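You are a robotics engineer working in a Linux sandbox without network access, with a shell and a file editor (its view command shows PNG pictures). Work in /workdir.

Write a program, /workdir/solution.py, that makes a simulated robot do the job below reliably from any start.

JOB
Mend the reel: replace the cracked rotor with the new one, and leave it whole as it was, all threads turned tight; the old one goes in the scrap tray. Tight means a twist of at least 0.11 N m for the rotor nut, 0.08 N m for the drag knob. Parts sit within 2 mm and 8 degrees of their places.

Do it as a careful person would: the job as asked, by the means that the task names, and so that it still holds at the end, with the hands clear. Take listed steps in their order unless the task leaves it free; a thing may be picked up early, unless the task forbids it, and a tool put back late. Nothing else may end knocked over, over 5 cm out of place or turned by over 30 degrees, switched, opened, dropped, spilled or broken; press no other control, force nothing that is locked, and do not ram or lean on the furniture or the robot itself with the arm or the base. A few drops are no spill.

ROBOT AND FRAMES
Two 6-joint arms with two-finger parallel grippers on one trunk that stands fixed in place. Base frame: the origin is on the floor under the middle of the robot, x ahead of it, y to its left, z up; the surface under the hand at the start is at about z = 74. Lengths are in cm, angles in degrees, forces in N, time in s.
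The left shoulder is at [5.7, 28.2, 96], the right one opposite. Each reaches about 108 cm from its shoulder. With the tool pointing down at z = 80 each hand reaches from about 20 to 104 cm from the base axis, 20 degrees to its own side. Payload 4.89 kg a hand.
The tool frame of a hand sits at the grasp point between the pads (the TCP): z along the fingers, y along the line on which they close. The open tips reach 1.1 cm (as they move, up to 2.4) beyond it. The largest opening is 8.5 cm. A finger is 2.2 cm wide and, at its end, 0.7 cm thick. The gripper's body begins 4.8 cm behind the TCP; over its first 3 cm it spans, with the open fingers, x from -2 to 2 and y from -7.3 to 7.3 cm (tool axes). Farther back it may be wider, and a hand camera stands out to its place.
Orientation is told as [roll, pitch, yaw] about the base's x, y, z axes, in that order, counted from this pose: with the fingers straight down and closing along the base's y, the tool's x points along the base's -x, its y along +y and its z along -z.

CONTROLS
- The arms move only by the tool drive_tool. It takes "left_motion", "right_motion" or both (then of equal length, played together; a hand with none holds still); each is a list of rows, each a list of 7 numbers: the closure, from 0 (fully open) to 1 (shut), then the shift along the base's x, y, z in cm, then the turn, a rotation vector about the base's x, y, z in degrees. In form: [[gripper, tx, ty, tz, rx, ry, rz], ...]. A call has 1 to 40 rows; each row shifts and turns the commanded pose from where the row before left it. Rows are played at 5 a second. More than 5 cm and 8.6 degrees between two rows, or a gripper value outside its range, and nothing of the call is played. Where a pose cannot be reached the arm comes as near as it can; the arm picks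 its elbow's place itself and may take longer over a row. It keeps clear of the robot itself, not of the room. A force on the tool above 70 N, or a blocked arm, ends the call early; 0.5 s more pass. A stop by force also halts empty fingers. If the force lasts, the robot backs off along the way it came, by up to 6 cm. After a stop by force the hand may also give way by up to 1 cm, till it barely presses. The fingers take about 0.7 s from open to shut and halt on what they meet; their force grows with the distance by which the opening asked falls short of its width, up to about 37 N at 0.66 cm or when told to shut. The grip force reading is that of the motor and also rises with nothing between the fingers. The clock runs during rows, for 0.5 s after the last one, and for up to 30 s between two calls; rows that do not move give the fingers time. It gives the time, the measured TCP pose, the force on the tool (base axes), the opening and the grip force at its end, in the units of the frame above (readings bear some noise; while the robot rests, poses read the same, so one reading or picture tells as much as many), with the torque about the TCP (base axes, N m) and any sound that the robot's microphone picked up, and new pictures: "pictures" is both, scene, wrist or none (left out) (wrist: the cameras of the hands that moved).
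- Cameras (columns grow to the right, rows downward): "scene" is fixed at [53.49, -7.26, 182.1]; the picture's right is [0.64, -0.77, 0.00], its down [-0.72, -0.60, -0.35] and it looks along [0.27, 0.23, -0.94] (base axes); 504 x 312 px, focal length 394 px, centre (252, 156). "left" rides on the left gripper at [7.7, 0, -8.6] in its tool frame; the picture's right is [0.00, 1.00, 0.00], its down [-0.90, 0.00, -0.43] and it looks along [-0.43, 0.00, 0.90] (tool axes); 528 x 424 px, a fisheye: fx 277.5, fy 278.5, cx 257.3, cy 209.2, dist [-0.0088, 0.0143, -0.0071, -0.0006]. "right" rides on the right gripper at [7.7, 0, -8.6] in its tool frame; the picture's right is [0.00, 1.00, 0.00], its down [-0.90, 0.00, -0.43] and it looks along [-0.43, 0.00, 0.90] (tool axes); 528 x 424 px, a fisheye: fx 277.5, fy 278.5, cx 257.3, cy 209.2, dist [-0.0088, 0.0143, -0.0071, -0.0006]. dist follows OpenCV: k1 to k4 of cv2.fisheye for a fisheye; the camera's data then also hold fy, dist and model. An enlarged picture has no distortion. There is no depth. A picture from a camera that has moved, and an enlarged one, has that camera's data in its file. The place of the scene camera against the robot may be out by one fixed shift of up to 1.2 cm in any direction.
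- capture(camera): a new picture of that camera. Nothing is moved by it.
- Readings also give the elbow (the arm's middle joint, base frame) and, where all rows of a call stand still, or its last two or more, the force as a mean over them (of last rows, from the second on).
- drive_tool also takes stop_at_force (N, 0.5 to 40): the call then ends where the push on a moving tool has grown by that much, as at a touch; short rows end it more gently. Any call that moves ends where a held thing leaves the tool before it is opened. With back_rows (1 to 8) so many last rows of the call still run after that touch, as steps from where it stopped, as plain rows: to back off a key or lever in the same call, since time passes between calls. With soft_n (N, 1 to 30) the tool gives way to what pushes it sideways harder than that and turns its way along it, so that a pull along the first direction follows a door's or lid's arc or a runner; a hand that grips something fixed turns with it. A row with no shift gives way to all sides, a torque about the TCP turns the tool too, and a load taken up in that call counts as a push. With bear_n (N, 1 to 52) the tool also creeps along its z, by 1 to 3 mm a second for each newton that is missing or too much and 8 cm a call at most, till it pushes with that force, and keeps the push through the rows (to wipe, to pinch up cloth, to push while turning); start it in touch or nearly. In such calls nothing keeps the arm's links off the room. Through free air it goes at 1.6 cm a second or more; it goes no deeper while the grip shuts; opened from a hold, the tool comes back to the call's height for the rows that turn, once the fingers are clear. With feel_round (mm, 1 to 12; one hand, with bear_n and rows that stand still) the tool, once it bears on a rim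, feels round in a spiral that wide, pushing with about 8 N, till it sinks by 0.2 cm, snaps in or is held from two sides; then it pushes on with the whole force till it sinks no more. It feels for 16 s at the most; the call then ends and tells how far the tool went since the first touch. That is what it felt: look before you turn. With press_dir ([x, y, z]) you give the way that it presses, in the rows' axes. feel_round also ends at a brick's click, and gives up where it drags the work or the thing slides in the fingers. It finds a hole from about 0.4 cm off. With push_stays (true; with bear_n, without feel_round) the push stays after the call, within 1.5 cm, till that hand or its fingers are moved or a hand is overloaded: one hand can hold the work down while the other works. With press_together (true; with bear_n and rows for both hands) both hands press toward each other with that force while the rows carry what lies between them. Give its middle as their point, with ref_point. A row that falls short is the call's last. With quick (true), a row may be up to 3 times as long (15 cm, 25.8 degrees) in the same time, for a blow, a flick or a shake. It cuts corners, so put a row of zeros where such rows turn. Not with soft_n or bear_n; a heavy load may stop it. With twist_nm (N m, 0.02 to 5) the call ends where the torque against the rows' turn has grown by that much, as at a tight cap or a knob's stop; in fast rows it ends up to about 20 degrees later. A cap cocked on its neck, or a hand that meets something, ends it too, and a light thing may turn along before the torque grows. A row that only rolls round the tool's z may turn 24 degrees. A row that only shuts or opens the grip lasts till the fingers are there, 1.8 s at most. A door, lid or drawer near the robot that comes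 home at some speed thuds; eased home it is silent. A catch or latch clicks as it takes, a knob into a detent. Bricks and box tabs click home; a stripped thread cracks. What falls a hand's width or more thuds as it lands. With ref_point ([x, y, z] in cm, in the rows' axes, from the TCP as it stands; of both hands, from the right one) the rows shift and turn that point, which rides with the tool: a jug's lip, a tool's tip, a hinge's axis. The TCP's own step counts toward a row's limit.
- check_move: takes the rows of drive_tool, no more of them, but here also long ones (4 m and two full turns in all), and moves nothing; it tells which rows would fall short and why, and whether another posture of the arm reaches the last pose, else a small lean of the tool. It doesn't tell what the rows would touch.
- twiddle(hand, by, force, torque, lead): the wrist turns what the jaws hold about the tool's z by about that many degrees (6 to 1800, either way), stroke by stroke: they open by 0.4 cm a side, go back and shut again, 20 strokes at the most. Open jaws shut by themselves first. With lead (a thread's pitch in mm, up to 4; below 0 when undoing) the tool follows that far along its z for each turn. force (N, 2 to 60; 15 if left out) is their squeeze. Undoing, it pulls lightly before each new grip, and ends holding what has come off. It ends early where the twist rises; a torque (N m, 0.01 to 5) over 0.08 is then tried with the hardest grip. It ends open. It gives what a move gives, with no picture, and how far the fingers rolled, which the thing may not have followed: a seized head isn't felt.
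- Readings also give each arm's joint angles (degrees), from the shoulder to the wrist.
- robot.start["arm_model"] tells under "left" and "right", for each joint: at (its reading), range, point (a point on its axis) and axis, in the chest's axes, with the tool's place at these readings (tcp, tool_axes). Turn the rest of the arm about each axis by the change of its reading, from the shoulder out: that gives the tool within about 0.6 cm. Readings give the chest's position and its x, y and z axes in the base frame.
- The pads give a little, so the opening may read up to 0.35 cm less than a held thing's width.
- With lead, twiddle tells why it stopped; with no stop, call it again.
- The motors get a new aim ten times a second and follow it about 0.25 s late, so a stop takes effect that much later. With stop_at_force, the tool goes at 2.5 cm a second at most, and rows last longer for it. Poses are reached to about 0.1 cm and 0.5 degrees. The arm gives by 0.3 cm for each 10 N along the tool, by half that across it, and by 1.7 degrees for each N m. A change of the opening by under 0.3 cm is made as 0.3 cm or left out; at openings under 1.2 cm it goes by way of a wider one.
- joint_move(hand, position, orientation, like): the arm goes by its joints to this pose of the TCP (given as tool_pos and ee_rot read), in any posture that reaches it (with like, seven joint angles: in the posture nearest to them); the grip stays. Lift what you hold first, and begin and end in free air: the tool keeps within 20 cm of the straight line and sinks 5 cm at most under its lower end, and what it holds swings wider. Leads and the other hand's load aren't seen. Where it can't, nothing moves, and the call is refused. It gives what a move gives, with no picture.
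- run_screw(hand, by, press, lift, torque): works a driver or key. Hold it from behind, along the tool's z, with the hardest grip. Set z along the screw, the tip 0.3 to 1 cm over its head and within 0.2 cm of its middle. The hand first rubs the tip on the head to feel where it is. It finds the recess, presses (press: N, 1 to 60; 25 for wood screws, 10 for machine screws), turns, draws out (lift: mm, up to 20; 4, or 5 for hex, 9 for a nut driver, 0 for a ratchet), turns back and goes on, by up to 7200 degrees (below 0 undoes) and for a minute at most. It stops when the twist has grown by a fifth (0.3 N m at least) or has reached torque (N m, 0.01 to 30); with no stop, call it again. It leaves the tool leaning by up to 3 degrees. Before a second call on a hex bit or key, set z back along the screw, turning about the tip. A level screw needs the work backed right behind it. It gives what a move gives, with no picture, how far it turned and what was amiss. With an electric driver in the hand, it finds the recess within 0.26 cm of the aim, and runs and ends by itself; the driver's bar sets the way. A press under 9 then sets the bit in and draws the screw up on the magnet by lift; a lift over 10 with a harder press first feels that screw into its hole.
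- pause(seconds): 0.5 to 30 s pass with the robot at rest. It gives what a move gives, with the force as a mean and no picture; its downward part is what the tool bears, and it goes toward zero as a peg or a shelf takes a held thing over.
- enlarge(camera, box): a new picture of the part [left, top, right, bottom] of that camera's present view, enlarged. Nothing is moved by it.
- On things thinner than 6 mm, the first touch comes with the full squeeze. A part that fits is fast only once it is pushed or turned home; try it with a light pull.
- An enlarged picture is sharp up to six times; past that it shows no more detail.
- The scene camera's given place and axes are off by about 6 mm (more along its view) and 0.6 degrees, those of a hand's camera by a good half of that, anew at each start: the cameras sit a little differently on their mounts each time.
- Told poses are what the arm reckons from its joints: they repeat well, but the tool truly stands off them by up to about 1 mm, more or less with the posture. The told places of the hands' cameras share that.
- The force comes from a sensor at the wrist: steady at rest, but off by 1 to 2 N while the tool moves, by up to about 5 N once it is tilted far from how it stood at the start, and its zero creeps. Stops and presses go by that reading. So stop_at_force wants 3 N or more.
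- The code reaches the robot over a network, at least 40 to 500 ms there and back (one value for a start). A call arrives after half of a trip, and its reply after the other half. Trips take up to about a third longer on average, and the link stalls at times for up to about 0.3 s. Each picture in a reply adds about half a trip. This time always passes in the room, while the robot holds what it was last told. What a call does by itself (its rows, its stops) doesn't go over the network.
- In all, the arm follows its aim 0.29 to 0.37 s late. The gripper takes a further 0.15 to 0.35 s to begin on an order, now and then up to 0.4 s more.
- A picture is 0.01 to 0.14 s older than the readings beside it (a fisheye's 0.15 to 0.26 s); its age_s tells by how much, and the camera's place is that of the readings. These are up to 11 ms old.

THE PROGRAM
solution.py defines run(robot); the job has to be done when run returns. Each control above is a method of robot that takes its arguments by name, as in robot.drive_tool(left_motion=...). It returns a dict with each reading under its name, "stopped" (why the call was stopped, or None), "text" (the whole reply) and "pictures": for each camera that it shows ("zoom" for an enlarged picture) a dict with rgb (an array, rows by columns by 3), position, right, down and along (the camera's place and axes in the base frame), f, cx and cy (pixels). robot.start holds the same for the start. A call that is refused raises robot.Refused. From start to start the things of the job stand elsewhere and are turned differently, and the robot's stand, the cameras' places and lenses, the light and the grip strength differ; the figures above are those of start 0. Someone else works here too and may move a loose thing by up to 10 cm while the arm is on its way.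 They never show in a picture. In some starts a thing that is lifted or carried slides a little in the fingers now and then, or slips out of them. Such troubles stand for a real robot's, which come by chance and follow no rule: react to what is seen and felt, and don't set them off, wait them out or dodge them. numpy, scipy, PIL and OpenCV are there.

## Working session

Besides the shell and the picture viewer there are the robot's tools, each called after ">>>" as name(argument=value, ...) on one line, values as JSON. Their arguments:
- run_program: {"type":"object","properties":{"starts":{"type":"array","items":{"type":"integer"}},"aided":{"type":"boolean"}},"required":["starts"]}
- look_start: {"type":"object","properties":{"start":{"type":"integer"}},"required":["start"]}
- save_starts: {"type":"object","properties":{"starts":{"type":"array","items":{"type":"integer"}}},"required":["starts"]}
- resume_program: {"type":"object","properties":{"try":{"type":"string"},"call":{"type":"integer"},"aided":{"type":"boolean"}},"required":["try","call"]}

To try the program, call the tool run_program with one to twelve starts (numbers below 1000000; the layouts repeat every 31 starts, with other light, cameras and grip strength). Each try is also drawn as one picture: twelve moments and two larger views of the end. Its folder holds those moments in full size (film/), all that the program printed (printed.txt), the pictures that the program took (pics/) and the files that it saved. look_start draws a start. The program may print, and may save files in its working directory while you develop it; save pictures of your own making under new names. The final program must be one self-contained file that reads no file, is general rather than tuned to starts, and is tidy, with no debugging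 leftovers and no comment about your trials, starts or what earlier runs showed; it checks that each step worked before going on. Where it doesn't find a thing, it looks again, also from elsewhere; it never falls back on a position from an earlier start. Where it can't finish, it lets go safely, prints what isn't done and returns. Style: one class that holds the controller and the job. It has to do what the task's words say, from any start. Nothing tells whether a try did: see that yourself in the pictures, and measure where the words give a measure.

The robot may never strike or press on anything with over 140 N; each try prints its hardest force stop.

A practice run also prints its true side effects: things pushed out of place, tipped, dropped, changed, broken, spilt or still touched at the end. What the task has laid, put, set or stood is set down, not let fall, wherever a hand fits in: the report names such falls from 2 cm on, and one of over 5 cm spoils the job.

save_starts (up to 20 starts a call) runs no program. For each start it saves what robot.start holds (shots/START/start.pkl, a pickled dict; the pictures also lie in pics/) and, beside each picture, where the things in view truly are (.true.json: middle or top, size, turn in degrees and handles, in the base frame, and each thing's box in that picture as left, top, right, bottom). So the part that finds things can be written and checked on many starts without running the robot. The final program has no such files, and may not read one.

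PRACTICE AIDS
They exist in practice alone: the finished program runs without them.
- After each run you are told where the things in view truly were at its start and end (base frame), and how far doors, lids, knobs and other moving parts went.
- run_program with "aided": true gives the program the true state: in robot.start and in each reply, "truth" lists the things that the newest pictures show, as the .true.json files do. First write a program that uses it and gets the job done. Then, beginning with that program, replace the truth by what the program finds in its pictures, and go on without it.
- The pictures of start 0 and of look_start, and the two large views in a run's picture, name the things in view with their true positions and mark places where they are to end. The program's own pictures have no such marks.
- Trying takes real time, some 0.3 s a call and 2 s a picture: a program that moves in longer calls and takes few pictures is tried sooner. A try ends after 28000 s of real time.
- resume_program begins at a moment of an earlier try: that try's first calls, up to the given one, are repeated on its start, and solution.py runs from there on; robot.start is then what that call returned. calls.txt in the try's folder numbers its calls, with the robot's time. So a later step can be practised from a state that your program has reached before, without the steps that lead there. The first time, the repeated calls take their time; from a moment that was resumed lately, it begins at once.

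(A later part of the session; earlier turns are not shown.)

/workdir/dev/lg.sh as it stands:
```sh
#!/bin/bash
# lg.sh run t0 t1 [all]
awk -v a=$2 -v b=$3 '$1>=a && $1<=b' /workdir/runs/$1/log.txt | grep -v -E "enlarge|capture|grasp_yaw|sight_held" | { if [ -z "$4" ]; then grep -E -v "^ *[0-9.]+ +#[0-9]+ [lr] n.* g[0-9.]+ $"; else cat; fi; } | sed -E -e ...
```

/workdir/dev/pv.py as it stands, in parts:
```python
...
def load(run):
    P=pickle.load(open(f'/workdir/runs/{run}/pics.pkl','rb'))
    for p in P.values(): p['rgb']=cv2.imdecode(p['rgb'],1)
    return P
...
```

```bash
cd /workdir; sed -n 255,505p dev/reel.py
```

```text
            self.map_table(picture)
        return picture

    def map_table(self, picture):
        colours = self.colours(picture, self.table)
        wood = cv2.morphologyEx(colours["wood"].astype(np.uint8), cv2.MORPH_CLOSE, np.ones((5, 5), np.uint8))
        self.bare[colours["seen"]] = wood[colours["seen"]]

    def colours(self, picture, z):
        """Masks over GRID of what shows at this height, by its colour against the table's wood."""
        pixels = self.project(picture, np.dstack([GRID, np.full(GRID.shape[:2], z)]))
        column, row = pixels[..., 0] - picture["cx"], pixels[..., 1] - picture["cy"]
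        seen = (np.hypot(column, row) < 1.02 * picture["f"]) & (np.abs(column) < 250) & (row > -200) & (row < 40)
        levels = np.log(cv2.remap(picture["rgb"], pixels.astype(np.float32), None, cv2.INTER_LINEAR) + 4.0)
        levels -= np.log(np.median(picture["rgb"][:200, 100:430].reshape(-1, 3), axis=0) + 4.0)
        red, blue, light = levels[..., 0] - levels[..., 1], levels[..., 2] - levels[..., 1], levels[..., 1]
        wood = (np.abs(red) < 0.15) & (np.abs(blue) < 0.25) & (light > -0.9) & (light < 0.7)
        masks = dict(seen=seen, wood=wood, red=red > 0.6, black=(light < -0.6) & (blue > 0.15) & (red < 0.3),
                     grey=(light > -0.7) & (blue > 0.15), gold=(blue < -0.3) & (red < 0.5),
                     steel=~wood & (red < 0.1))
        return {name: mask & seen for name, mask in masks.items()}

    # ---- Matching shapes ----

    def match(self, picture, points, tangents, blur):
        """How well the picture's edges run along each set of points, from -1 to 1."""
        middle = points.reshape(-1, 3).mean(axis=0)
        sigma = max(0.8, blur * picture["f"] / np.linalg.norm(middle - picture["position"]))
        image = cv2.GaussianBlur(np.sqrt(picture["rgb"].astype(np.float32) / 255), (0, 0), sigma)
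        across, down = (0.31 * sigma * cv2.Sobel(image, -1, *order) for order in ((1, 0), (0, 1)))
        xx, yy, xy = (across * across).sum(2), (down * down).sum(2), (across * down).sum(2)
        strength = np.sqrt(xx + yy) + 1e-6
        field = np.dstack([xx - yy, 2 * xy]) / (strength * (strength + 0.06))[..., None]
        pixels = self.project(picture, points)
        u, v = np.moveaxis(self.project(picture, points + 0.01 * tangents) - pixels, -1, 0)
        edges = cv2.remap(field.astype(np.float32), pixels.astype(np.float32), None, cv2.INTER_LINEAR)
        return ((edges[..., 0] * (v * v - u * u) - edges[..., 1] * 2 * u * v) / (u * u + v * v + 1e-12)).mean(-1)

    @staticmethod
    def rim_points(rims, ray, spacing=7.5):
        """Points and tangents on the rims of an upright part that is seen along the ray."""
        points, tangents = [], []
        for radius, height, arc in rims:
            angles = np.arctan2(-ray[1], -ray[0]) + np.radians(np.arange(spacing / 2 - arc, arc, spacing))
            points.append(np.c_[radius * np.cos(angles), radius * np.sin(angles), np.full(len(angles), height)])
            tangents.append(np.c_[-np.sin(angles), np.cos(angles), np.zeros(len(angles))])
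        return np.vstack(points), np.vstack(tangents)

    @staticmethod
    def rotor_outline():
        """Points and tangents on the arms and the bail of a rotor whose bail points along x."""
        points, tangents = [], []
        for y in (-3.95, -3.2, 3.2, 3.95):
            corners = np.array([(-0.85, y, 1.5), (-0.85, y, 5.5), (-0.47, y, 6.2),
                                (0.47, y, 6.2), (0.85, y, 5.5), (0.85, y, 1.5)])
            for start, end, count in zip(corners, corners[1:], (8, 3, 4, 3, 8)):
                points.append(np.linspace(start, end, count + 2)[1:-1])
                tangents.append(np.tile((end - start) / np.linalg.norm(end - start), (count, 1)))
        arc = np.linspace(-1.25, 1.25, 40)
        for side in (-0.1, 0.1):
            points.append(np.c_[0.45 + (4.6 + side) * np.cos(arc), (4.2 + side) * np.sin(arc), 5.3 + 0.2 * np.cos(arc)])
            tangents.append(np.c_[-np.sin(arc), np.cos(arc), np.zeros(len(arc))])
        return np.vstack(points), np.vstack(tangents)

    def fit(self, picture, part, guess, span, depth=0.0, way=None):
        """The foot of an upright part near the guess, and how well its rims match there.

        The foot is sought within span to the sides and within depth along the way, which is
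        the line of sight unless given.
        """
        foot, rims = np.array(guess, float), part.rims
        if self.axis is not None and self.distance(guess, self.axis) < 0.5 and guess[2] + rims[0][1] < self.table + 17.5:
            rims = [(radius, height, min(arc, 150 if radius > 0.7 else 75)) for radius, height, arc in rims]
        for step, blur in ((0.1, 0.07), (0.03, 0.035), (0.01, 0.02)):
            ray = foot + part.rims[0][1] * UP - picture["position"]
            line, stride = (ray / ray[2], 4 * step) if way is None else (way, step)
            sideways = step * np.arange(-round(span / step), round(span / step) + 1)
            along = stride * np.arange(-round(depth / stride), round(depth / stride) + 1)
            x, y, z = (values.ravel() for values in np.meshgrid(sideways, sideways, along))
            feet = foot + np.c_[x, y, np.zeros(len(x))] + np.outer(z, line)
            points, tangents = self.rim_points(rims, ray)
            scores = self.match(picture, feet[:, None] + points, tangents, blur)
            foot = feet[scores.argmax()]
            span, depth = min(span, 1.2 * step), min(depth, 1.2 * stride)
        return foot, scores.max()

    def bail_heading(self, foot, around=0.0, span=180):
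        """The direction in which the bail of the rotor at this foot points."""
        picture = self.close_up(foot + 4.5 * UP, 6.0)
        points, tangents = self.rotor_outline()
        for step, blur in ((2.0, 0.09), (0.5, 0.04)):
            headings = around + np.arange(-span, span + step, step)
            turns = Rotation.from_euler("z", headings, degrees=True).inv().as_matrix()
            around, span = headings[self.match(picture, foot + points @ turns, tangents @ turns, blur).argmax()], 3
        return around

    # ---- Finding things ----

    def look(self, part, guess, span, **freedom):
        """The foot of the part if it stands near the guess, else None."""
        radius, height, _ = part.rims[0]
        picture = self.close_up(guess + height * UP, 1.3 * radius + span + 0.4 * freedom.get("depth", 0.0))
        foot, score = self.fit(picture, part, guess, span, **freedom)
        return foot if score > GOOD_MATCH else None

    def spot(self, picture, part, z):
        """The foot of the part if the wide picture shows it standing at this height, else None."""
        radius, height, _ = part.rims[0]
        size = 2 * int(0.8 * radius / CELL) + 1
        share = cv2.blur(self.colours(picture, z + height)[part.colour].astype(np.float32), (size, size))
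        likely = share > 0.12
        for other in self.parts:
            if other is not part and other.place is not None and not other.on_reel:
                likely &= self.distance(GRID, other.place) > 1.5
        cells = GRID[likely][np.argsort(-share[likely])[:30000]]
        if not len(cells):
            return None
        feet = np.c_[cells, np.full(len(cells), z)]
        points, tangents = self.rim_points([rim for rim in part.rims if rim[2] == 180], UP, spacing=15)
        scores = self.match(picture, feet[:, None] + points, tangents, 0.12)
        for _ in range(3):
            foot = self.look(part, feet[scores.argmax()], 0.6)
            if foot is not None:
                return foot
            scores[self.distance(feet, feet[scores.argmax()]) < 1.5] = -1
        return None

    def spot_tray(self, picture):
        """The middle of the red tray if the wide picture shows enough of it, else None."""
        colours = self.colours(picture, self.table + 1.8)
        red, wood = colours["red"].astype(np.float32), colours["wood"].astype(np.float32)
        x, y = np.meshgrid(*[np.arange(-48, 49) * CELL] * 2)
        best, middle = 0.25, None
        for angle in np.radians(np.arange(0, 90, 6)):
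            out = np.maximum(np.abs(x * np.cos(angle) + y * np.sin(angle)), np.abs(y * np.cos(angle) - x * np.sin(angle)))
            inside = (out < TRAY_SIDE / 2 + 0.2).astype(np.float32)
            around = (out < TRAY_SIDE / 2 + 2.0) - inside
            scores = (cv2.filter2D(red - wood, -1, inside, borderType=cv2.BORDER_CONSTANT)
                      + cv2.filter2D(0.3 * wood - red, -1, around, borderType=cv2.BORDER_CONSTANT)) / inside.sum()
            if scores.max() > best:
                best, middle = scores.max(), GRID.reshape(-1, 2)[scores.argmax()]
        return middle

    def search(self, name, detect):
        """Looks from one lookout after the other, with both hands, till detect finds its thing."""
        for hand in sorted(SIDES, key=lambda hand: hand != self.hand):
            self.use(hand)
            for x, y, height, pitch in LOOKOUTS:
                self.travel((x, SIDES[hand] * y), z=self.table + height, pitch=pitch, opening=FULL_OPENING)
                found = detect(self.scan())
                if found is not None:
                    return found
        raise RuntimeError(f"the {name} can't be found")

    def find(self, part):
        """Finds a loose part on the table: first from where the hand is, then from everywhere."""
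        part.place, part.on_reel = None, False
        self.move(z=max(self.aim[self.hand][2], self.table + 22), opening=FULL_OPENING, rest=2)
        part.place = self.spot(self.scan(), part, self.table)
        if part.place is None:
            part.place = self.search(part.name, lambda picture: self.spot(picture, part, self.table))

    def find_on_shaft(self, part):
        """Looks whether the part is on the reel's shaft, and notes at what height."""
        self.travel(self.axis, opening=FULL_OPENING)
        lowest, highest = self.table + part.seat - 0.4, self.table + SHAFT_TIP - part.mouth + 0.2
        foot = self.look(part, np.r_[self.axis, self.table + part.seat], 0.2)
        if foot is None:
            foot = self.look(part, np.r_[self.axis, (lowest + highest) / 2], 0.1, depth=(highest - lowest) / 2, way=UP)
        part.on_reel = foot is not None
        if part.on_reel:
            part.place = np.r_[self.axis, foot[2]]
        return part.on_reel

    def calibrate(self, part, guess):
        """Measures the error of the camera's mount on a part seen from several sides; returns its foot."""
        top = part.rims[0][1] * UP
        lens = self.camera[self.hand]["position"]
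        views = []
        for dx, dy, dz, yaw in ((-4, 4, 6, 0), (-4, -4, 2, 0), (0, 0, 0, 0), (0, 0, 0, 120), (0, 0, 0, -120)):
            xy = guess[:2] + (dx, SIDES[self.hand] * dy)
            self.plan(xy, self.cruise_height(xy) + dz, opening=FULL_OPENING)
            self.plan_roll(yaw - self.aim[self.hand][5])
            self.play(rest=2)
            foot = self.look(part, guess, 1.5, depth=0.8)
            if foot is None:
                return None
            origin, axes = self.tool_frame()
            views.append((origin, axes, axes.T @ (foot + top - origin) - lens))

        def misfit(unknown):
            turn = Rotation.from_rotvec(unknown[3:6], degrees=True)
            terms = [unknown[:6] / 0.35]
            for origin, axes, sight in views:
                miss = axes.T @ (np.r_[unknown[6:], guess[2]] + top - origin) - lens - unknown[:3] - turn.apply(sight)
                along = sight * (miss @ sight) / (sight @ sight)
                terms.append((miss - along) / 0.015 + along / 0.15)
            return np.concatenate(terms)

        solution = least_squares(misfit, np.r_[np.zeros(6), guess[:2]])
        if np.abs(solution.fun).max() > 8:
            return None
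        self.camera_error[self.hand] = solution.x[:6]
        return np.r_[solution.x[6:], guess[2]]

    # ---- Room ----

    def obstacles(self, but):
        """Rows of x, y, radius and top of the jig and of every known part but one."""
        turn = self.rotation([0, 0, self.old_rotor.home]).as_matrix()[:2, :2]
        cylinders = [(*(self.axis + turn @ (x, y)), radius, self.table + top) for x, y, radius, top in JIG]
        cylinders += [(*part.place[:2], part.radius, part.place[2] + part.height)
                      for part in self.parts if part is not but and part.place is not None]
        return np.array(cylinders)

    def free_spot(self, part, hands):
        """The bare place nearest to the reel's front that leaves these hands room to grip the part."""
        room = CELL * cv2.distanceTransform(np.pad(self.bare, 1).astype(np.uint8), cv2.DIST_L2, 5)[1:-1, 1:-1] + 1.5
        for x, y, radius, _ in self.obstacles(part):
            room = np.minimum(room, self.distance(GRID, (x, y)) - radius)
        cost = self.distance(GRID, self.axis - (20, 0)) + 10 * np.maximum(part.radius + 6.5 - room, 0)
        cost += 10 * np.maximum(19 - self.distance(GRID, self.axis), 0) + 10 * np.maximum(GRID[..., 0] - self.axis[0] + 4, 0)
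        for hand in hands:
            cost += 10 * np.maximum(6 - self.spare_reach(hand, GRID, self.cruise_height(GRID)), 0)
        return GRID.reshape(-1, 2)[cost.argmin()]

    def grasp_yaw(self, part):
        """The tool's yaw that keeps the fingers off a rotor's arms and the hand off its surroundings."""
        obstacles, balls = self.obstacles(part), np.array(HAND, float)
        costs = {}
        for yaw in np.arange(-125.0, 126.0):
            askew = abs(self.wrapped(2 * (yaw + 90 - part.heading)) / 2) if self.is_rotor(part) else 0.0
            centres = part.place + part.grip * UP + self.rotation([0, 0, yaw]).apply(balls[:, :3] * (-1, 1, 1))
            aside = np.maximum(self.distance(centres[:, None], obstacles) - obstacles[:, 2], 0)
            above = np.maximum(centres[:, 2:] - obstacles[:, 3], 0)
            clearance = (np.hypot(aside, above) - balls[:, 3:]).min()
            if askew <= 24:
                costs[yaw] = askew + 0.1 * abs(yaw) + (0 if part.on_reel else 40 * max(1.5 - clearance, 0))
        return min(costs, key=costs.get)

    def is_rotor(self, part):
        return part is self.old_rotor or part is self.new_rotor

    # ---- Threads ----

    def regrip(self, part, wrist):
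        """Lets go of the part on the shaft, rolls the wrist to this angle and grips again."""
        self.plan(opening=part.opening)
        self.plan(self.axis)
        self.plan_roll(wrist - self.wrist())
        self.plan(opening=0.0)
```

```bash
cd /workdir; W=150 dev/lg.sh 012_start5 195 325 all | awk '{print}' | cut -c1-150 | head -150
```

```text
 197.4 #84 r n17 p[82.02,-5.03,94.59] e[0.01,0.01,-0.06] r[0.0,-0.1,-177.9] F[-2.0,2.4,0.1] Mz-0.01 w3.76 g27.7 
 200.8 #85 r n40 {'twist_nm': 0.06} p[82.02,-5.01,94.56] e[0.01,0.03,0.06] r[0.0,0.0,98.0] F[-0.5,1.3,0.1] Mz-0.06 w3.76 g27.5 stop 11  TWIST
 201.7 #86 r n1 p[82.02,-5.01,94.56] e[0.0,0.0,0.0] r[0.0,0.0,95.2] F[-0.1,0.8,0.0] Mz0.03 w3.76 g28.0 
 202.7 #87 r n1 p[82.02,-5.01,94.56] e[0.0,0.0,0.0] r[0.0,0.0,92.2] F[-0.2,0.8,0.3] Mz0.06 w3.76 g27.3 
 203.6 #88 r n1 p[82.02,-5.01,94.56] e[0.0,0.0,0.0] r[0.0,0.0,89.1] F[0.0,0.4,0.2] Mz0.02 w3.76 g28.3 
 204.5 #89 r n1 p[82.02,-5.01,94.56] e[0.0,0.0,0.0] r[0.0,0.0,86.0] F[0.3,0.6,0.0] Mz0.03 w3.76 g27.9 
 205.4 #90 r n1 p[82.02,-5.01,94.56] e[0.0,0.0,0.0] r[0.0,0.1,83.2] F[-0.1,0.7,-0.3] Mz0.03 w3.76 g27.6 
 206.3 #91 r n1 p[82.02,-5.01,94.56] e[0.0,0.0,0.0] r[0.0,0.1,80.0] F[0.0,0.4,0.3] Mz0.01 w3.76 g27.8 
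 207.2 #92 r n28 {'twist_nm': 0.06} p[82.02,-5.01,94.56] e[0.0,0.0,0.07] r[0.0,0.0,79.1] F[-0.1,0.6,0.6] Mz-0.09 w3.76 g27.4 stop 2  TWIST
 208.1 #93 r n1 p[82.02,-5.01,94.56] e[0.0,0.0,0.0] r[0.0,0.0,76.4] F[0.0,0.7,0.1] Mz0.02 w3.76 g28.2 
 209.0 #94 r n1 p[82.02,-5.01,94.56] e[0.0,0.0,0.0] r[0.0,0.0,73.4] F[0.1,0.6,0.1] Mz0.0 w3.76 g27.6 
 209.9 #95 r n1 p[82.03,-5.01,94.56] e[0.01,0.0,0.0] r[0.0,0.0,70.4] F[-0.2,0.4,-0.2] Mz0.01 w3.76 g27.6 
 210.8 #96 r n1 p[82.03,-5.01,94.56] e[0.01,0.0,0.0] r[0.0,0.0,67.3] F[0.1,0.2,0.2] Mz-0.01 w3.76 g27.3 
 211.8 #97 r n26 {'twist_nm': 0.06} p[82.03,-5.01,94.56] e[0.01,0.0,0.06] r[0.0,0.0,66.3] F[-0.1,0.5,0.1] Mz-0.07 w3.76 g27.5 stop 2  TWIST
 212.7 #98 r n1 p[82.03,-5.01,94.56] e[0.0,0.0,0.0] r[0.0,0.0,63.6] F[0.2,0.8,0.0] Mz0.01 w3.76 g27.7 
 213.6 #99 r n1 p[82.03,-5.01,94.56] e[0.0,0.0,0.0] r[0.0,0.0,60.5] F[-0.2,0.7,0.0] Mz0.03 w3.76 g27.7 
 214.5 #100 r n1 p[82.03,-5.01,94.56] e[0.0,0.0,0.0] r[0.0,0.0,57.6] F[-0.1,0.9,-0.1] Mz0.0 w3.76 g27.7 
 215.4 #101 r n1 p[82.03,-5.01,94.56] e[0.0,0.0,0.0] r[0.0,0.0,54.4] F[0.2,0.3,0.1] Mz0.0 w3.76 g27.5 
 216.3 #102 r n25 {'twist_nm': 0.06} p[82.03,-5.01,94.56] e[0.0,0.0,0.06] r[0.0,0.0,53.4] F[0.0,0.7,0.2] Mz-0.08 w3.76 g27.5 stop 2  TWIST
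 217.2 #103 r n1 p[82.03,-5.01,94.56] e[0.0,0.0,0.0] r[0.0,0.0,50.9] F[-0.2,0.9,-0.3] Mz0.04 w3.76 g27.2 
 218.2 #104 r n1 p[82.03,-5.01,94.55] e[0.0,0.0,-0.01] r[0.0,0.0,47.8] F[0.1,0.2,0.2] Mz0.01 w3.76 g28.0 
 219.2 #105 r n1 p[82.03,-5.02,94.55] e[0.0,-0.01,-0.01] r[0.0,0.0,45.0] F[-0.2,0.9,0.1] Mz0.03 w3.76 g27.7 
 220.1 #106 r n1 p[82.03,-5.02,94.55] e[0.0,-0.01,-0.01] r[0.0,0.0,41.7] F[-0.3,0.5,-0.3] Mz0.03 w3.76 g27.9 
 221.0 #107 r n1 p[82.03,-5.02,94.55] e[0.0,-0.01,-0.01] r[0.0,0.1,39.0] F[-0.1,0.6,0.2] Mz0.01 w3.76 g27.3 
 222.1 #108 r n23 {'twist_nm': 0.06} p[82.03,-5.02,94.55] e[0.0,-0.01,0.05] r[0.0,0.1,32.8] F[0.1,0.6,0.0] Mz-0.06 w3.76 g27.2 stop 3  TWIST
 223.1 #109 r n1 p[82.03,-5.02,94.55] e[0.0,0.0,0.0] r[0.0,0.1,30.3] F[0.5,0.6,0.1] Mz0.04 w3.8 g28.2 
 224.0 #110 r n1 p[82.03,-5.02,94.55] e[0.0,0.0,0.0] r[0.0,0.1,27.2] F[0.3,0.8,0.2] Mz0.05 w3.8 g27.2 
 224.9 #111 r n1 p[82.03,-5.02,94.55] e[0.0,0.0,0.0] r[0.0,0.0,24.5] F[0.3,0.6,0.2] Mz0.08 w3.8 g27.9 
 225.8 #112 r n1 p[82.03,-5.02,94.55] e[0.0,0.0,0.0] r[0.0,0.1,21.2] F[0.4,0.7,0.2] Mz0.05 w3.8 g27.6 
 226.8 #113 r n1 p[82.04,-5.02,94.55] e[0.01,0.0,0.0] r[0.0,0.1,18.4] F[0.1,0.8,0.4] Mz0.07 w3.8 g27.3 
 227.8 #114 r n1 p[82.04,-5.02,94.55] e[0.01,0.0,0.0] r[0.0,0.1,15.2] F[-0.3,0.7,0.0] Mz0.05 w3.8 g27.8 
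 228.7 #115 r n1 p[82.04,-5.02,94.55] e[0.01,0.0,0.01] r[0.0,0.1,12.4] F[0.1,0.7,-0.2] Mz0.03 w3.8 g27.4 
 229.6 #116 r n1 p[82.04,-5.02,94.55] e[0.01,0.0,0.01] r[0.0,0.1,9.4] F[0.0,0.4,0.2] Mz0.02 w3.8 g27.8 
 230.5 #117 r n1 p[82.04,-5.02,94.54] e[0.01,0.0,-0.0] r[0.0,0.1,6.4] F[0.0,0.4,0.3] Mz0.09 w3.8 g27.7 
 231.4 #118 r n1 p[82.04,-5.02,94.55] e[0.01,0.0,0.01] r[-0.1,0.0,3.5] F[-0.1,0.6,0.2] Mz0.05 w3.8 g27.9 
 232.3 #119 r n1 p[82.04,-5.02,94.55] e[0.01,0.0,0.01] r[-0.1,0.1,0.3] F[-0.1,0.1,-0.2] Mz0.03 w3.8 g28.0 
 233.2 #120 r n1 p[82.04,-5.02,94.55] e[0.01,0.0,0.01] r[-0.1,0.1,-2.6] F[0.0,0.4,0.3] Mz0.04 w3.8 g27.5 
 234.1 #121 r n1 p[82.04,-5.02,94.55] e[0.01,0.0,0.01] r[-0.1,0.1,-5.5] F[0.3,0.6,0.0] Mz0.04 w3.76 g27.8 
 235.1 #122 r n1 p[82.04,-5.03,94.55] e[0.01,-0.01,0.01] r[-0.1,0.1,-8.7] F[0.1,0.7,0.3] Mz0.02 w3.76 g27.1 
 236.0 #123 r n1 p[82.04,-5.03,94.55] e[0.01,-0.01,0.01] r[-0.1,0.1,-11.7] F[0.5,0.5,0.1] Mz0.03 w3.8 g28.0 
 236.9 #124 r n1 p[82.04,-5.03,94.55] e[0.01,-0.01,0.01] r[-0.1,0.1,-14.5] F[0.1,0.3,0.0] Mz0.02 w3.8 g28.2 
 237.8 #125 r n1 p[82.04,-5.03,94.55] e[0.01,-0.01,0.01] r[-0.1,0.1,-17.7] F[0.2,0.3,0.1] Mz0.02 w3.8 g27.4 
 238.7 #126 r n16 {'twist_nm': 0.06} p[82.04,-5.03,94.55] e[0.01,-0.01,0.05] r[-0.1,0.1,-18.7] F[-0.1,0.8,0.4] Mz-0.1 w3.8 g27.4 stop 2  TWIST
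 239.7 #127 r n1 p[82.04,-5.03,94.55] e[0.0,0.0,0.0] r[-0.1,0.1,-21.1] F[0.0,0.5,-0.1] Mz0.04 w3.8 g27.7 
 240.7 #128 r n1 p[82.04,-5.03,94.55] e[0.0,0.0,0.0] r[-0.1,0.1,-24.3] F[0.0,0.6,0.0] Mz0.03 w3.8 g27.1 
 241.6 #129 r n1 p[82.04,-5.03,94.55] e[0.0,0.0,0.0] r[-0.1,0.0,-27.2] F[0.4,0.6,0.3] Mz0.03 w3.8 g27.7 
 242.5 #130 r n1 p[82.03,-5.03,94.55] e[-0.01,0.0,0.0] r[-0.1,0.1,-30.3] F[0.0,0.8,0.3] Mz0.01 w3.8 g28.0 
 243.4 #131 r n1 p[82.03,-5.03,94.55] e[-0.01,0.0,0.0] r[-0.1,0.1,-33.1] F[-0.2,0.5,0.0] Mz0.0 w3.8 g27.7 
 244.4 #132 r n14 {'twist_nm': 0.06} p[82.03,-5.03,94.55] e[-0.01,0.0,0.04] r[-0.1,0.1,-33.9] F[-0.2,0.6,0.0] Mz-0.08 w3.8 g27.4 stop 2  TWIST
 245.3 #133 r n1 p[82.03,-5.03,94.55] e[0.0,0.0,0.0] r[-0.1,0.1,-36.6] F[0.1,0.7,0.2] Mz0.01 w3.8 g27.8 
 246.2 #134 r n1 p[82.03,-5.03,94.55] e[0.0,0.0,0.0] r[-0.1,0.1,-39.8] F[-0.1,0.6,0.3] Mz0.0 w3.8 g27.7 
 247.1 #135 r n1 p[82.03,-5.03,94.55] e[0.0,0.0,0.0] r[-0.1,0.1,-42.5] F[0.2,0.6,0.3] Mz0.03 w3.8 g27.5 
 248.0 #136 r n1 p[82.03,-5.03,94.55] e[0.0,0.0,0.0] r[-0.1,0.1,-45.7] F[0.1,0.8,-0.1] Mz0.01 w3.8 g27.2 
 248.9 #137 r n13 {'twist_nm': 0.06} p[82.03,-5.03,94.54] e[0.0,0.0,0.02] r[-0.1,0.1,-46.7] F[0.1,0.5,-0.1] Mz-0.09 w3.8 g27.9 stop 2  TWIST
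 249.8 #138 r n1 p[82.03,-5.03,94.54] e[0.0,0.0,0.0] r[-0.1,0.1,-49.1] F[0.1,0.8,0.4] Mz0.02 w3.8 g27.6 
 250.8 #139 r n1 p[82.03,-5.03,94.54] e[0.0,0.0,0.0] r[-0.1,0.1,-52.1] F[-0.1,0.3,0.0] Mz0.05 w3.8 g27.7 
 251.7 #140 r n1 p[82.03,-5.03,94.54] e[0.0,0.0,0.0] r[-0.1,0.1,-55.1] F[0.1,0.6,0.4] Mz0.06 w3.8 g27.4 
 252.6 #141 r n1 p[82.03,-5.04,94.54] e[0.0,-0.01,0.0] r[-0.1,0.2,-58.1] F[0.1,0.4,0.2] Mz0.07 w3.8 g27.9 
 253.5 #142 r n1 p[82.03,-5.04,94.55] e[0.0,-0.01,0.01] r[-0.1,0.2,-61.3] F[-0.5,0.6,0.1] Mz0.01 w3.8 g27.8 
 254.4 #143 r n1 p[82.03,-5.04,94.55] e[0.0,-0.01,0.01] r[-0.1,0.2,-64.0] F[0.0,0.5,0.2] Mz0.05 w3.8 g27.9 
 255.3 #144 r n1 p[82.03,-5.04,94.55] e[0.0,-0.01,0.02] r[-0.1,0.2,-67.2] F[0.2,0.4,0.2] Mz0.03 w3.8 g27.9 
 256.2 #145 r n1 p[82.03,-5.04,94.55] e[0.0,-0.01,0.02] r[-0.1,0.2,-70.3] F[0.1,0.3,0.0] Mz0.02 w3.8 g27.5 
 257.2 #146 r n1 p[82.03,-5.04,94.55] e[0.0,-0.01,0.02] r[0.0,0.2,-73.2] F[0.3,0.6,0.1] Mz0.06 w3.8 g27.3 
 258.1 #147 r n1 p[82.03,-5.04,94.55] e[0.0,-0.01,0.02] r[0.0,0.1,-76.3] F[-0.2,0.3,0.2] Mz0.02 w3.8 g27.7 
 259.0 #148 r n1 p[82.03,-5.04,94.55] e[0.0,-0.01,0.02] r[0.0,0.1,-79.1] F[0.0,0.6,0.2] Mz0.01 w3.8 g27.4 
 259.9 #149 r n1 p[82.03,-5.04,94.55] e[0.0,-0.01,0.02] r[0.0,0.1,-82.1] F[-0.6,0.8,0.1] Mz0.01 w3.8 g27.9 
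 260.8 #150 r n1 p[82.03,-5.04,94.55] e[0.0,-0.01,0.02] r[0.0,0.1,-85.0] F[0.0,0.7,0.3] Mz0.01 w3.8 g27.9 
 261.7 #151 r n8 {'twist_nm': 0.06} p[82.02,-5.04,94.56] e[-0.01,-0.01,0.05] r[0.0,0.1,-86.3] F[-0.3,0.6,0.1] Mz-0.04 w3.8 g27.9 stop 2  TWIST
 262.6 #152 r n1 p[82.02,-5.04,94.56] e[0.0,0.0,0.0] r[0.0,0.1,-89.0] F[-0.3,0.2,-0.1] Mz0.02 w3.8 g27.8 
 263.6 #153 r n1 p[82.02,-5.04,94.56] e[0.0,0.0,0.0] r[0.0,0.1,-92.1] F[0.0,0.7,-0.1] Mz0.02 w3.8 g27.7 
 264.6 #154 r n1 p[82.02,-5.04,94.56] e[0.0,0.0,0.0] r[-0.1,0.1,-95.1] F[0.0,0.4,0.1] Mz0.0 w3.76 g28.1 
 265.5 #155 r n1 p[82.02,-5.04,94.55] e[0.0,0.0,-0.01] r[-0.1,0.1,-97.9] F[0.0,0.7,-0.1] Mz0.01 w3.76 g27.8 
 266.4 #156 r n6 {'twist_nm': 0.06} p[82.02,-5.04,94.55] e[0.0,0.0,0.01] r[-0.1,0.1,-99.4] F[-0.1,0.7,-0.1] Mz-0.06 w3.76 g27.4 stop 2  TWIST
 267.3 #157 r n1 p[82.02,-5.04,94.55] e[0.0,0.0,0.0] r[-0.1,0.0,-102.1] F[0.1,0.7,0.5] Mz0.04 w3.76 g28.1 
 268.2 #158 r n1 p[82.02,-5.04,94.55] e[0.0,0.0,0.0] r[-0.1,0.0,-105.1] F[-0.1,0.5,-0.1] Mz0.0 w3.76 g27.4 
 269.1 #159 r n1 p[82.02,-5.04,94.55] e[0.0,0.0,0.0] r[-0.1,0.0,-108.1] F[0.2,0.9,0.2] Mz0.0 w3.76 g27.9 
 270.1 #160 r n1 p[82.02,-5.04,94.55] e[0.0,0.0,0.0] r[-0.1,0.0,-111.2] F[0.2,0.8,-0.1] Mz0.0 w3.76 g27.3 
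 271.0 #161 r n1 p[82.02,-5.04,94.55] e[0.0,0.0,0.0] r[-0.1,0.1,-114.2] F[-0.5,0.4,-0.3] Mz0.04 w3.76 g27.7 
 271.9 #162 r n1 p[82.02,-5.04,94.55] e[0.0,0.0,0.0] r[-0.1,0.1,-117.0] F[-0.3,0.4,0.2] Mz0.07 w3.76 g28.5 
 272.8 #163 r n1 p[82.02,-5.04,94.55] e[0.0,0.0,0.01] r[-0.1,0.1,-120.3] F[-0.5,1.0,-0.2] Mz0.05 w3.76 g27.7 
 273.7 #164 r n1 p[82.01,-5.04,94.55] e[-0.01,0.0,0.01] r[-0.1,0.1,-123.2] F[-0.1,0.5,0.2] Mz0.04 w3.76 g27.8 
 274.6 #165 r n1 p[82.01,-5.04,94.55] e[-0.01,0.0,0.01] r[-0.1,0.1,-126.2] F[0.0,0.6,0.2] Mz0.06 w3.76 g27.4 
 275.5 #166 r n1 p[82.01,-5.04,94.55] e[-0.01,0.0,0.01] r[-0.1,0.1,-129.1] F[0.1,0.4,-0.1] Mz0.05 w3.76 g27.4 
 276.4 #167 r n1 p[82.01,-5.04,94.55] e[-0.01,0.0,0.01] r[-0.1,0.1,-132.0] F[0.1,0.4,0.2] Mz0.06 w3.76 g27.7 
 277.4 #168 r n1 p[82.01,-5.04,94.55] e[-0.01,0.0,0.01] r[-0.1,0.1,-135.0] F[-0.1,0.8,0.2] Mz0.04 w3.76 g27.6 
 278.3 #169 r n1 p[82.01,-5.04,94.55] e[-0.01,0.0,0.01] r[-0.1,0.1,-138.1] F[-0.1,1.0,-0.1] Mz0.04 w3.76 g27.4 
 279.2 #170 r n1 p[82.01,-5.04,94.55] e[-0.01,0.0,0.01] r[-0.1,0.1,-141.2] F[-0.2,1.1,0.0] Mz0.07 w3.76 g28.1 
 285.1 #171 r n17 p[82.02,-5.02,94.58] e[0.01,0.02,0.04] r[0.2,-0.1,-178.5] F[-0.1,0.7,0.2] Mz-0.01 w3.72 g27.4 
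 286.0 #172 r n1 p[82.02,-5.02,94.58] e[0.01,0.02,0.0] r[0.2,-0.1,178.6] F[-0.2,0.4,-0.1] Mz0.0 w3.72 g27.1 
 286.9 #173 r n1 p[82.02,-5.02,94.58] e[0.01,0.02,0.0] r[0.2,-0.1,175.8] F[-0.1,0.7,-0.1] Mz-0.01 w3.72 g27.8 
 287.9 #174 r n1 p[82.02,-5.02,94.58] e[0.01,0.02,0.0] r[0.2,-0.1,172.7] F[0.0,0.5,0.2] Mz0.0 w3.72 g27.7 
 288.8 #175 r n1 p[82.02,-5.02,94.58] e[0.01,0.02,0.0] r[0.2,-0.1,169.8] F[-0.3,0.9,-0.3] Mz0.01 w3.72 g27.6 
 291.0 #176 r n38 {'twist_nm': 0.06} p[82.03,-5.02,94.57] e[0.02,0.02,0.08] r[0.2,0.0,116.0] F[0.0,0.5,0.3] Mz-0.06 w3.72 g27.4 stop 9  TWIST
 291.9 #177 r n1 p[82.03,-5.02,94.57] e[0.0,0.0,0.0] r[0.3,0.0,113.0] F[0.2,0.3,0.1] Mz0.03 w3.72 g27.3 
 292.8 #178 r n1 p[82.03,-5.02,94.57] e[0.0,0.0,0.0] r[0.3,0.0,110.3] F[-0.3,0.8,0.1] Mz0.02 w3.72 g27.4 
 293.7 #179 r n1 p[82.03,-5.03,94.57] e[0.0,-0.01,0.0] r[0.3,0.0,107.1] F[-0.3,0.7,0.2] Mz0.03 w3.72 g27.8 
 294.7 #180 r n1 p[82.03,-5.03,94.57] e[0.0,-0.01,0.0] r[0.4,0.0,104.3] F[0.1,0.1,0.4] Mz0.01 w3.72 g27.3 
 295.7 #181 r n31 {'twist_nm': 0.06} p[82.03,-5.03,94.58] e[0.0,-0.01,0.08] r[0.3,0.0,100.1] F[-0.3,0.6,0.3] Mz-0.06 w3.72 g27.7 stop 3  TWIST
 296.6 #182 r n1 p[82.03,-5.03,94.58] e[0.0,0.0,0.0] r[0.3,0.0,97.1] F[0.0,0.6,0.0] Mz0.02 w3.72 g27.0 
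 297.5 #183 r n1 p[82.03,-5.03,94.58] e[0.0,0.0,0.0] r[0.3,0.0,93.8] F[-0.4,0.2,0.1] Mz0.01 w3.72 g27.5 
 298.4 #184 r n1 p[82.03,-5.03,94.58] e[0.0,0.0,0.0] r[0.3,0.0,91.2] F[0.0,0.5,-0.1] Mz0.01 w3.72 g27.0 
 299.3 #185 r n1 p[82.03,-5.03,94.58] e[0.0,0.0,0.0] r[0.2,0.0,88.1] F[-0.2,0.3,0.1] Mz0.0 w3.72 g27.6 
 301.2 #186 r n29 {'twist_nm': 0.06} p[82.03,-5.03,94.57] e[0.0,0.0,0.06] r[0.2,0.0,63.4] F[0.0,0.9,-0.3] Mz-0.07 w3.72 g27.1 stop 5  TWIST
 302.1 #187 r n1 p[82.03,-5.03,94.57] e[0.0,0.0,0.0] r[0.2,0.0,60.9] F[-0.1,0.2,-0.2] Mz0.03 w3.72 g27.6 
 303.1 #188 r n1 p[82.03,-5.03,94.57] e[0.0,0.0,0.0] r[0.2,0.0,58.0] F[0.0,0.4,-0.1] Mz0.03 w3.72 g27.4 
 304.0 #189 r n1 p[82.03,-5.03,94.57] e[0.0,0.0,0.0] r[0.2,0.0,54.9] F[0.3,0.6,-0.1] Mz0.01 w3.72 g27.4 
 304.9 #190 r n1 p[82.03,-5.03,94.57] e[0.0,0.0,0.0] r[0.3,0.0,52.0] F[0.0,0.5,0.1] Mz0.01 w3.72 g27.5 
 305.9 #191 r n24 {'twist_nm': 0.06} p[82.03,-5.03,94.57] e[0.0,0.0,0.06] r[0.3,-0.1,48.6] F[0.1,0.6,-0.1] Mz-0.07 w3.72 g27.1 stop 2  TWIST
 306.8 #192 r n1 p[82.03,-5.03,94.57] e[0.0,0.0,0.0] r[0.3,-0.1,45.9] F[0.0,0.3,-0.1] Mz0.05 w3.68 g27.3 
 307.8 #193 r n1 p[82.03,-5.03,94.57] e[0.0,0.0,0.0] r[0.3,-0.1,42.7] F[-0.2,0.3,-0.2] Mz0.03 w3.68 g27.2 
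 308.7 #194 r n1 p[82.03,-5.03,94.57] e[0.0,0.0,0.0] r[0.3,-0.2,39.9] F[0.0,0.3,0.0] Mz0.0 w3.68 g27.1 
 309.6 #195 r n1 p[82.03,-5.03,94.57] e[0.0,0.0,0.0] r[0.3,-0.2,36.7] F[-0.4,0.7,0.1] Mz0.01 w3.68 g27.4 
 310.6 #196 r n1 p[82.03,-5.04,94.57] e[0.0,-0.01,0.0] r[0.3,-0.2,33.9] F[-0.3,0.5,0.2] Mz0.01 w3.68 g27.1 
 311.5 #197 r n22 {'twist_nm': 0.06} p[82.03,-5.04,94.57] e[0.0,-0.01,0.05] r[0.4,-0.3,31.8] F[0.1,0.6,0.2] Mz-0.06 w3.68 g27.6 stop 2  TWIST
 312.6 #198 r n1 p[82.03,-5.04,94.57] e[0.0,0.0,0.0] r[0.4,-0.3,28.9] F[-0.3,0.6,-0.4] Mz0.01 w3.68 g27.9 
 313.5 #199 r n1 p[82.03,-5.04,94.56] e[0.0,0.0,-0.01] r[0.4,-0.4,26.1] F[-0.4,0.5,0.1] Mz0.02 w3.68 g27.7 
 314.4 #200 r n1 p[82.03,-5.04,94.56] e[0.0,0.0,-0.01] r[0.4,-0.4,22.9] F[-0.3,0.2,-0.1] Mz0.01 w3.68 g28.0 
 315.4 #201 r n1 p[82.03,-5.04,94.56] e[0.0,0.0,-0.01] r[0.4,-0.4,20.1] F[0.0,0.4,0.0] Mz0.04 w3.68 g26.9 
 316.3 #202 r n1 p[82.03,-5.04,94.56] e[0.0,0.0,-0.01] r[0.5,-0.5,17.1] F[-0.3,0.6,-0.4] Mz0.06 w3.68 g27.6 
 317.2 #203 r n1 p[82.03,-5.04,94.56] e[0.0,0.0,-0.0] r[0.5,-0.5,14.1] F[-0.1,0.7,-0.3] Mz0.07 w3.68 g27.3 
 318.2 #204 r n1 p[82.03,-5.04,94.56] e[0.0,0.0,-0.0] r[0.4,-0.2,11.0] F[-0.2,0.0,0.0] Mz0.08 w3.68 g27.3 
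 319.1 #205 r n1 p[82.03,-5.04,94.56] e[0.0,0.0,-0.0] r[0.5,-0.3,8.1] F[-0.5,0.2,-0.2] Mz0.1 w3.68 g27.0 
 320.0 #206 r n1 p[82.03,-5.04,94.56] e[0.0,0.0,-0.0] r[0.5,-0.3,5.0] F[-0.3,0.4,-0.3] Mz0.12 w3.68 g26.9 
 320.9 #207 r n1 p[82.03,-5.04,94.56] e[0.0,0.0,-0.0] r[0.5,-0.4,2.0] F[-0.7,0.5,-0.1] Mz0.12 w3.68 g27.3 
 321.8 #208 r n1 p[82.03,-5.04,94.56] e[0.0,0.0,-0.0] r[0.6,-0.4,-0.9] F[0.0,0.3,-0.3] Mz0.15 w3.68 g27.5 
 322.8 #209 r n1 p[82.03,-5.04,94.57] e[0.0,0.0,0.01] r[0.5,-0.3,-3.7] F[0.1,0.8,0.0] Mz0.16 w3.68 g27.0 
 323.7 #210 r n1 p[82.03,-5.04,94.57] e[0.0,0.0,0.01] r[0.5,-0.3,-6.7] F[-0.1,0.4,-0.1] Mz0.14 w3.68 g26.7 
 324.6 #211 r n1 p[82.03,-5.04,94.58] e[0.0,0.0,0.02] r[0.4,-0.3,-9.0] F[-0.2,0.1,0.0] Mz0.52 w3.68 g27.0 
 324.6 < screw_on -> True 
```

```bash
cd /workdir; cat > dev/tr.py <<'E'
# tr.py run name... : changes of the true pose over the pictures
import sys,pickle,numpy as np
P=pickle.load(open(f'/workdir/runs/{sys.argv[1]}/pics.pkl','rb'))
for name in sys.argv[2:]:
    last=None
    for n,p in P.items():
        t=p['truth'].get(name)
        if t:
            v=np.r_[t['centre'],t['yaw'],t['tilt']]
            if last is None or np.abs(v-last)[:3].max()>0.05 or np.abs(v-last)[3:].max()>0.9:
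                print(name,n,'t%.0f'%t['at'],np.round(v,2).tolist()); last=v
E
python3 dev/tr.py 012_start5 spool "drag knob" "cracked rotor"; python3 dev/tr.py 012_start8 spool "drag knob" "cracked rotor"; python3 - <<'E'
import pickle
P=pickle.load(open('/workdir/runs/012_start5/pics.pkl','rb'))
k=max(P); print(P[k]['truth'])
E
ls runs/012_start5 runs/012_start5/*/ | head -40
```

```text
spool 1 t4 [82.0, -5.0, 89.2, -90.0, 0.0]
spool 22 t328 [82.0, -5.0, 89.2, -102.0, 0.0]
drag knob 1 t4 [82.0, -5.0, 93.7, -90.0, 0.0]
drag knob 14 t126 [61.3, -4.7, 75.2, 156.0, 0.0]
drag knob 21 t146 [82.0, -5.0, 96.9, -23.0, 0.0]
drag knob 22 t328 [82.0, -5.0, 93.7, -24.0, 0.0]
cracked rotor 1 t4 [80.7, -5.0, 86.3, -90.0, 0.0]
spool 1 t6 [87.0, 15.0, 89.2, -90.0, 0.0]
drag knob 1 t6 [87.0, 15.0, 93.7, -90.0, 0.0]
drag knob 14 t128 [65.8, 12.1, 75.2, -96.0, 0.0]
drag knob 19 t148 [87.0, 15.0, 96.6, 60.0, 0.0]
drag knob 20 t232 [87.0, 15.0, 93.7, 59.0, 0.0]
cracked rotor 1 t6 [85.7, 15.0, 86.3, -90.0, 0.0]
{'rotor': {'name': 'rotor', 'centre': [86.2, 30.4, 77.1], 'size': [9.0, 8.0, 6.2], 'yaw': -24.0, 'tilt': 0, 'foot_top_z': [74.0, 80.2], 'at': 328.3}, 'spool': {'name': 'spool', 'centre': [82.0, -5.0, 89.2], 'size': [5.5, 5.5, 6.2], 'yaw': -102.0, 'tilt': 0, 'foot_top_z': [86.1, 92.4], 'at': 328.3}, 'drag knob': {'name': 'drag knob', 'centre': [82.0, -5.0, 93.7], 'size': [3.8, 3.8, 2.4], 'yaw': -24.0, 'tilt': 0, 'foot_top_z': [92.5, 94.9], 'at': 328.3}, 'cracked rotor': {'name': 'cracked rotor', 'centre': [80.7, -5.0, 86.3], 'size': [9.0, 8.0, 6.2], 'yaw': -90.0, 'tilt': 0, 'foot_top_z': [83.2, 89.4], 'at': 328.3}, 'scrap': {'name': 'scrap', 'top': [64.0, -24.7, 74.4], 'size': [13.4, 13.4], 'yaw': -114.0, 'at': 328.3}, 'scrap tray': {'name': 'scrap tray', 'centre': [64.0, -24.7, 75.5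], 'size': [14.0, 14.0, 3.0], 'yaw': -114.0, 'tilt': 0, 'foot_top_z': [74.0, 77.0], 'at': 328.3}, 'leaflet': {'name': 'leaflet', 'centre': [103.0, -10.3, 87.3], 'size': [42.0, 19.3, 26.5], 'yaw': -106.0, 'tilt': 0, 'foot_top_z': [74.0, 100.5], 'at': 328.3}}
runs/012_start5:
calls.txt
film
film.png
log.txt
pics
pics.pkl
printed.txt
solution.py

runs/012_start5/film/:
00_0s.png
01_19s.png
02_36s.png
03_66s.png
04_97s.png
05_122s.png
06_155s.png
07_182s.png
08_213s.png
09_249s.png
10_293s.png
11_334s.png

runs/012_start5/pics/:
000_left.json
000_left.png
000_right.json
000_right.png
000_scene.json
000_scene.png
003_left.json
003_left.png
004_zoom.json
004_zoom.png
005_left.json
005_left.png
006_zoom.json
006_zoom.png
008_left.json
```

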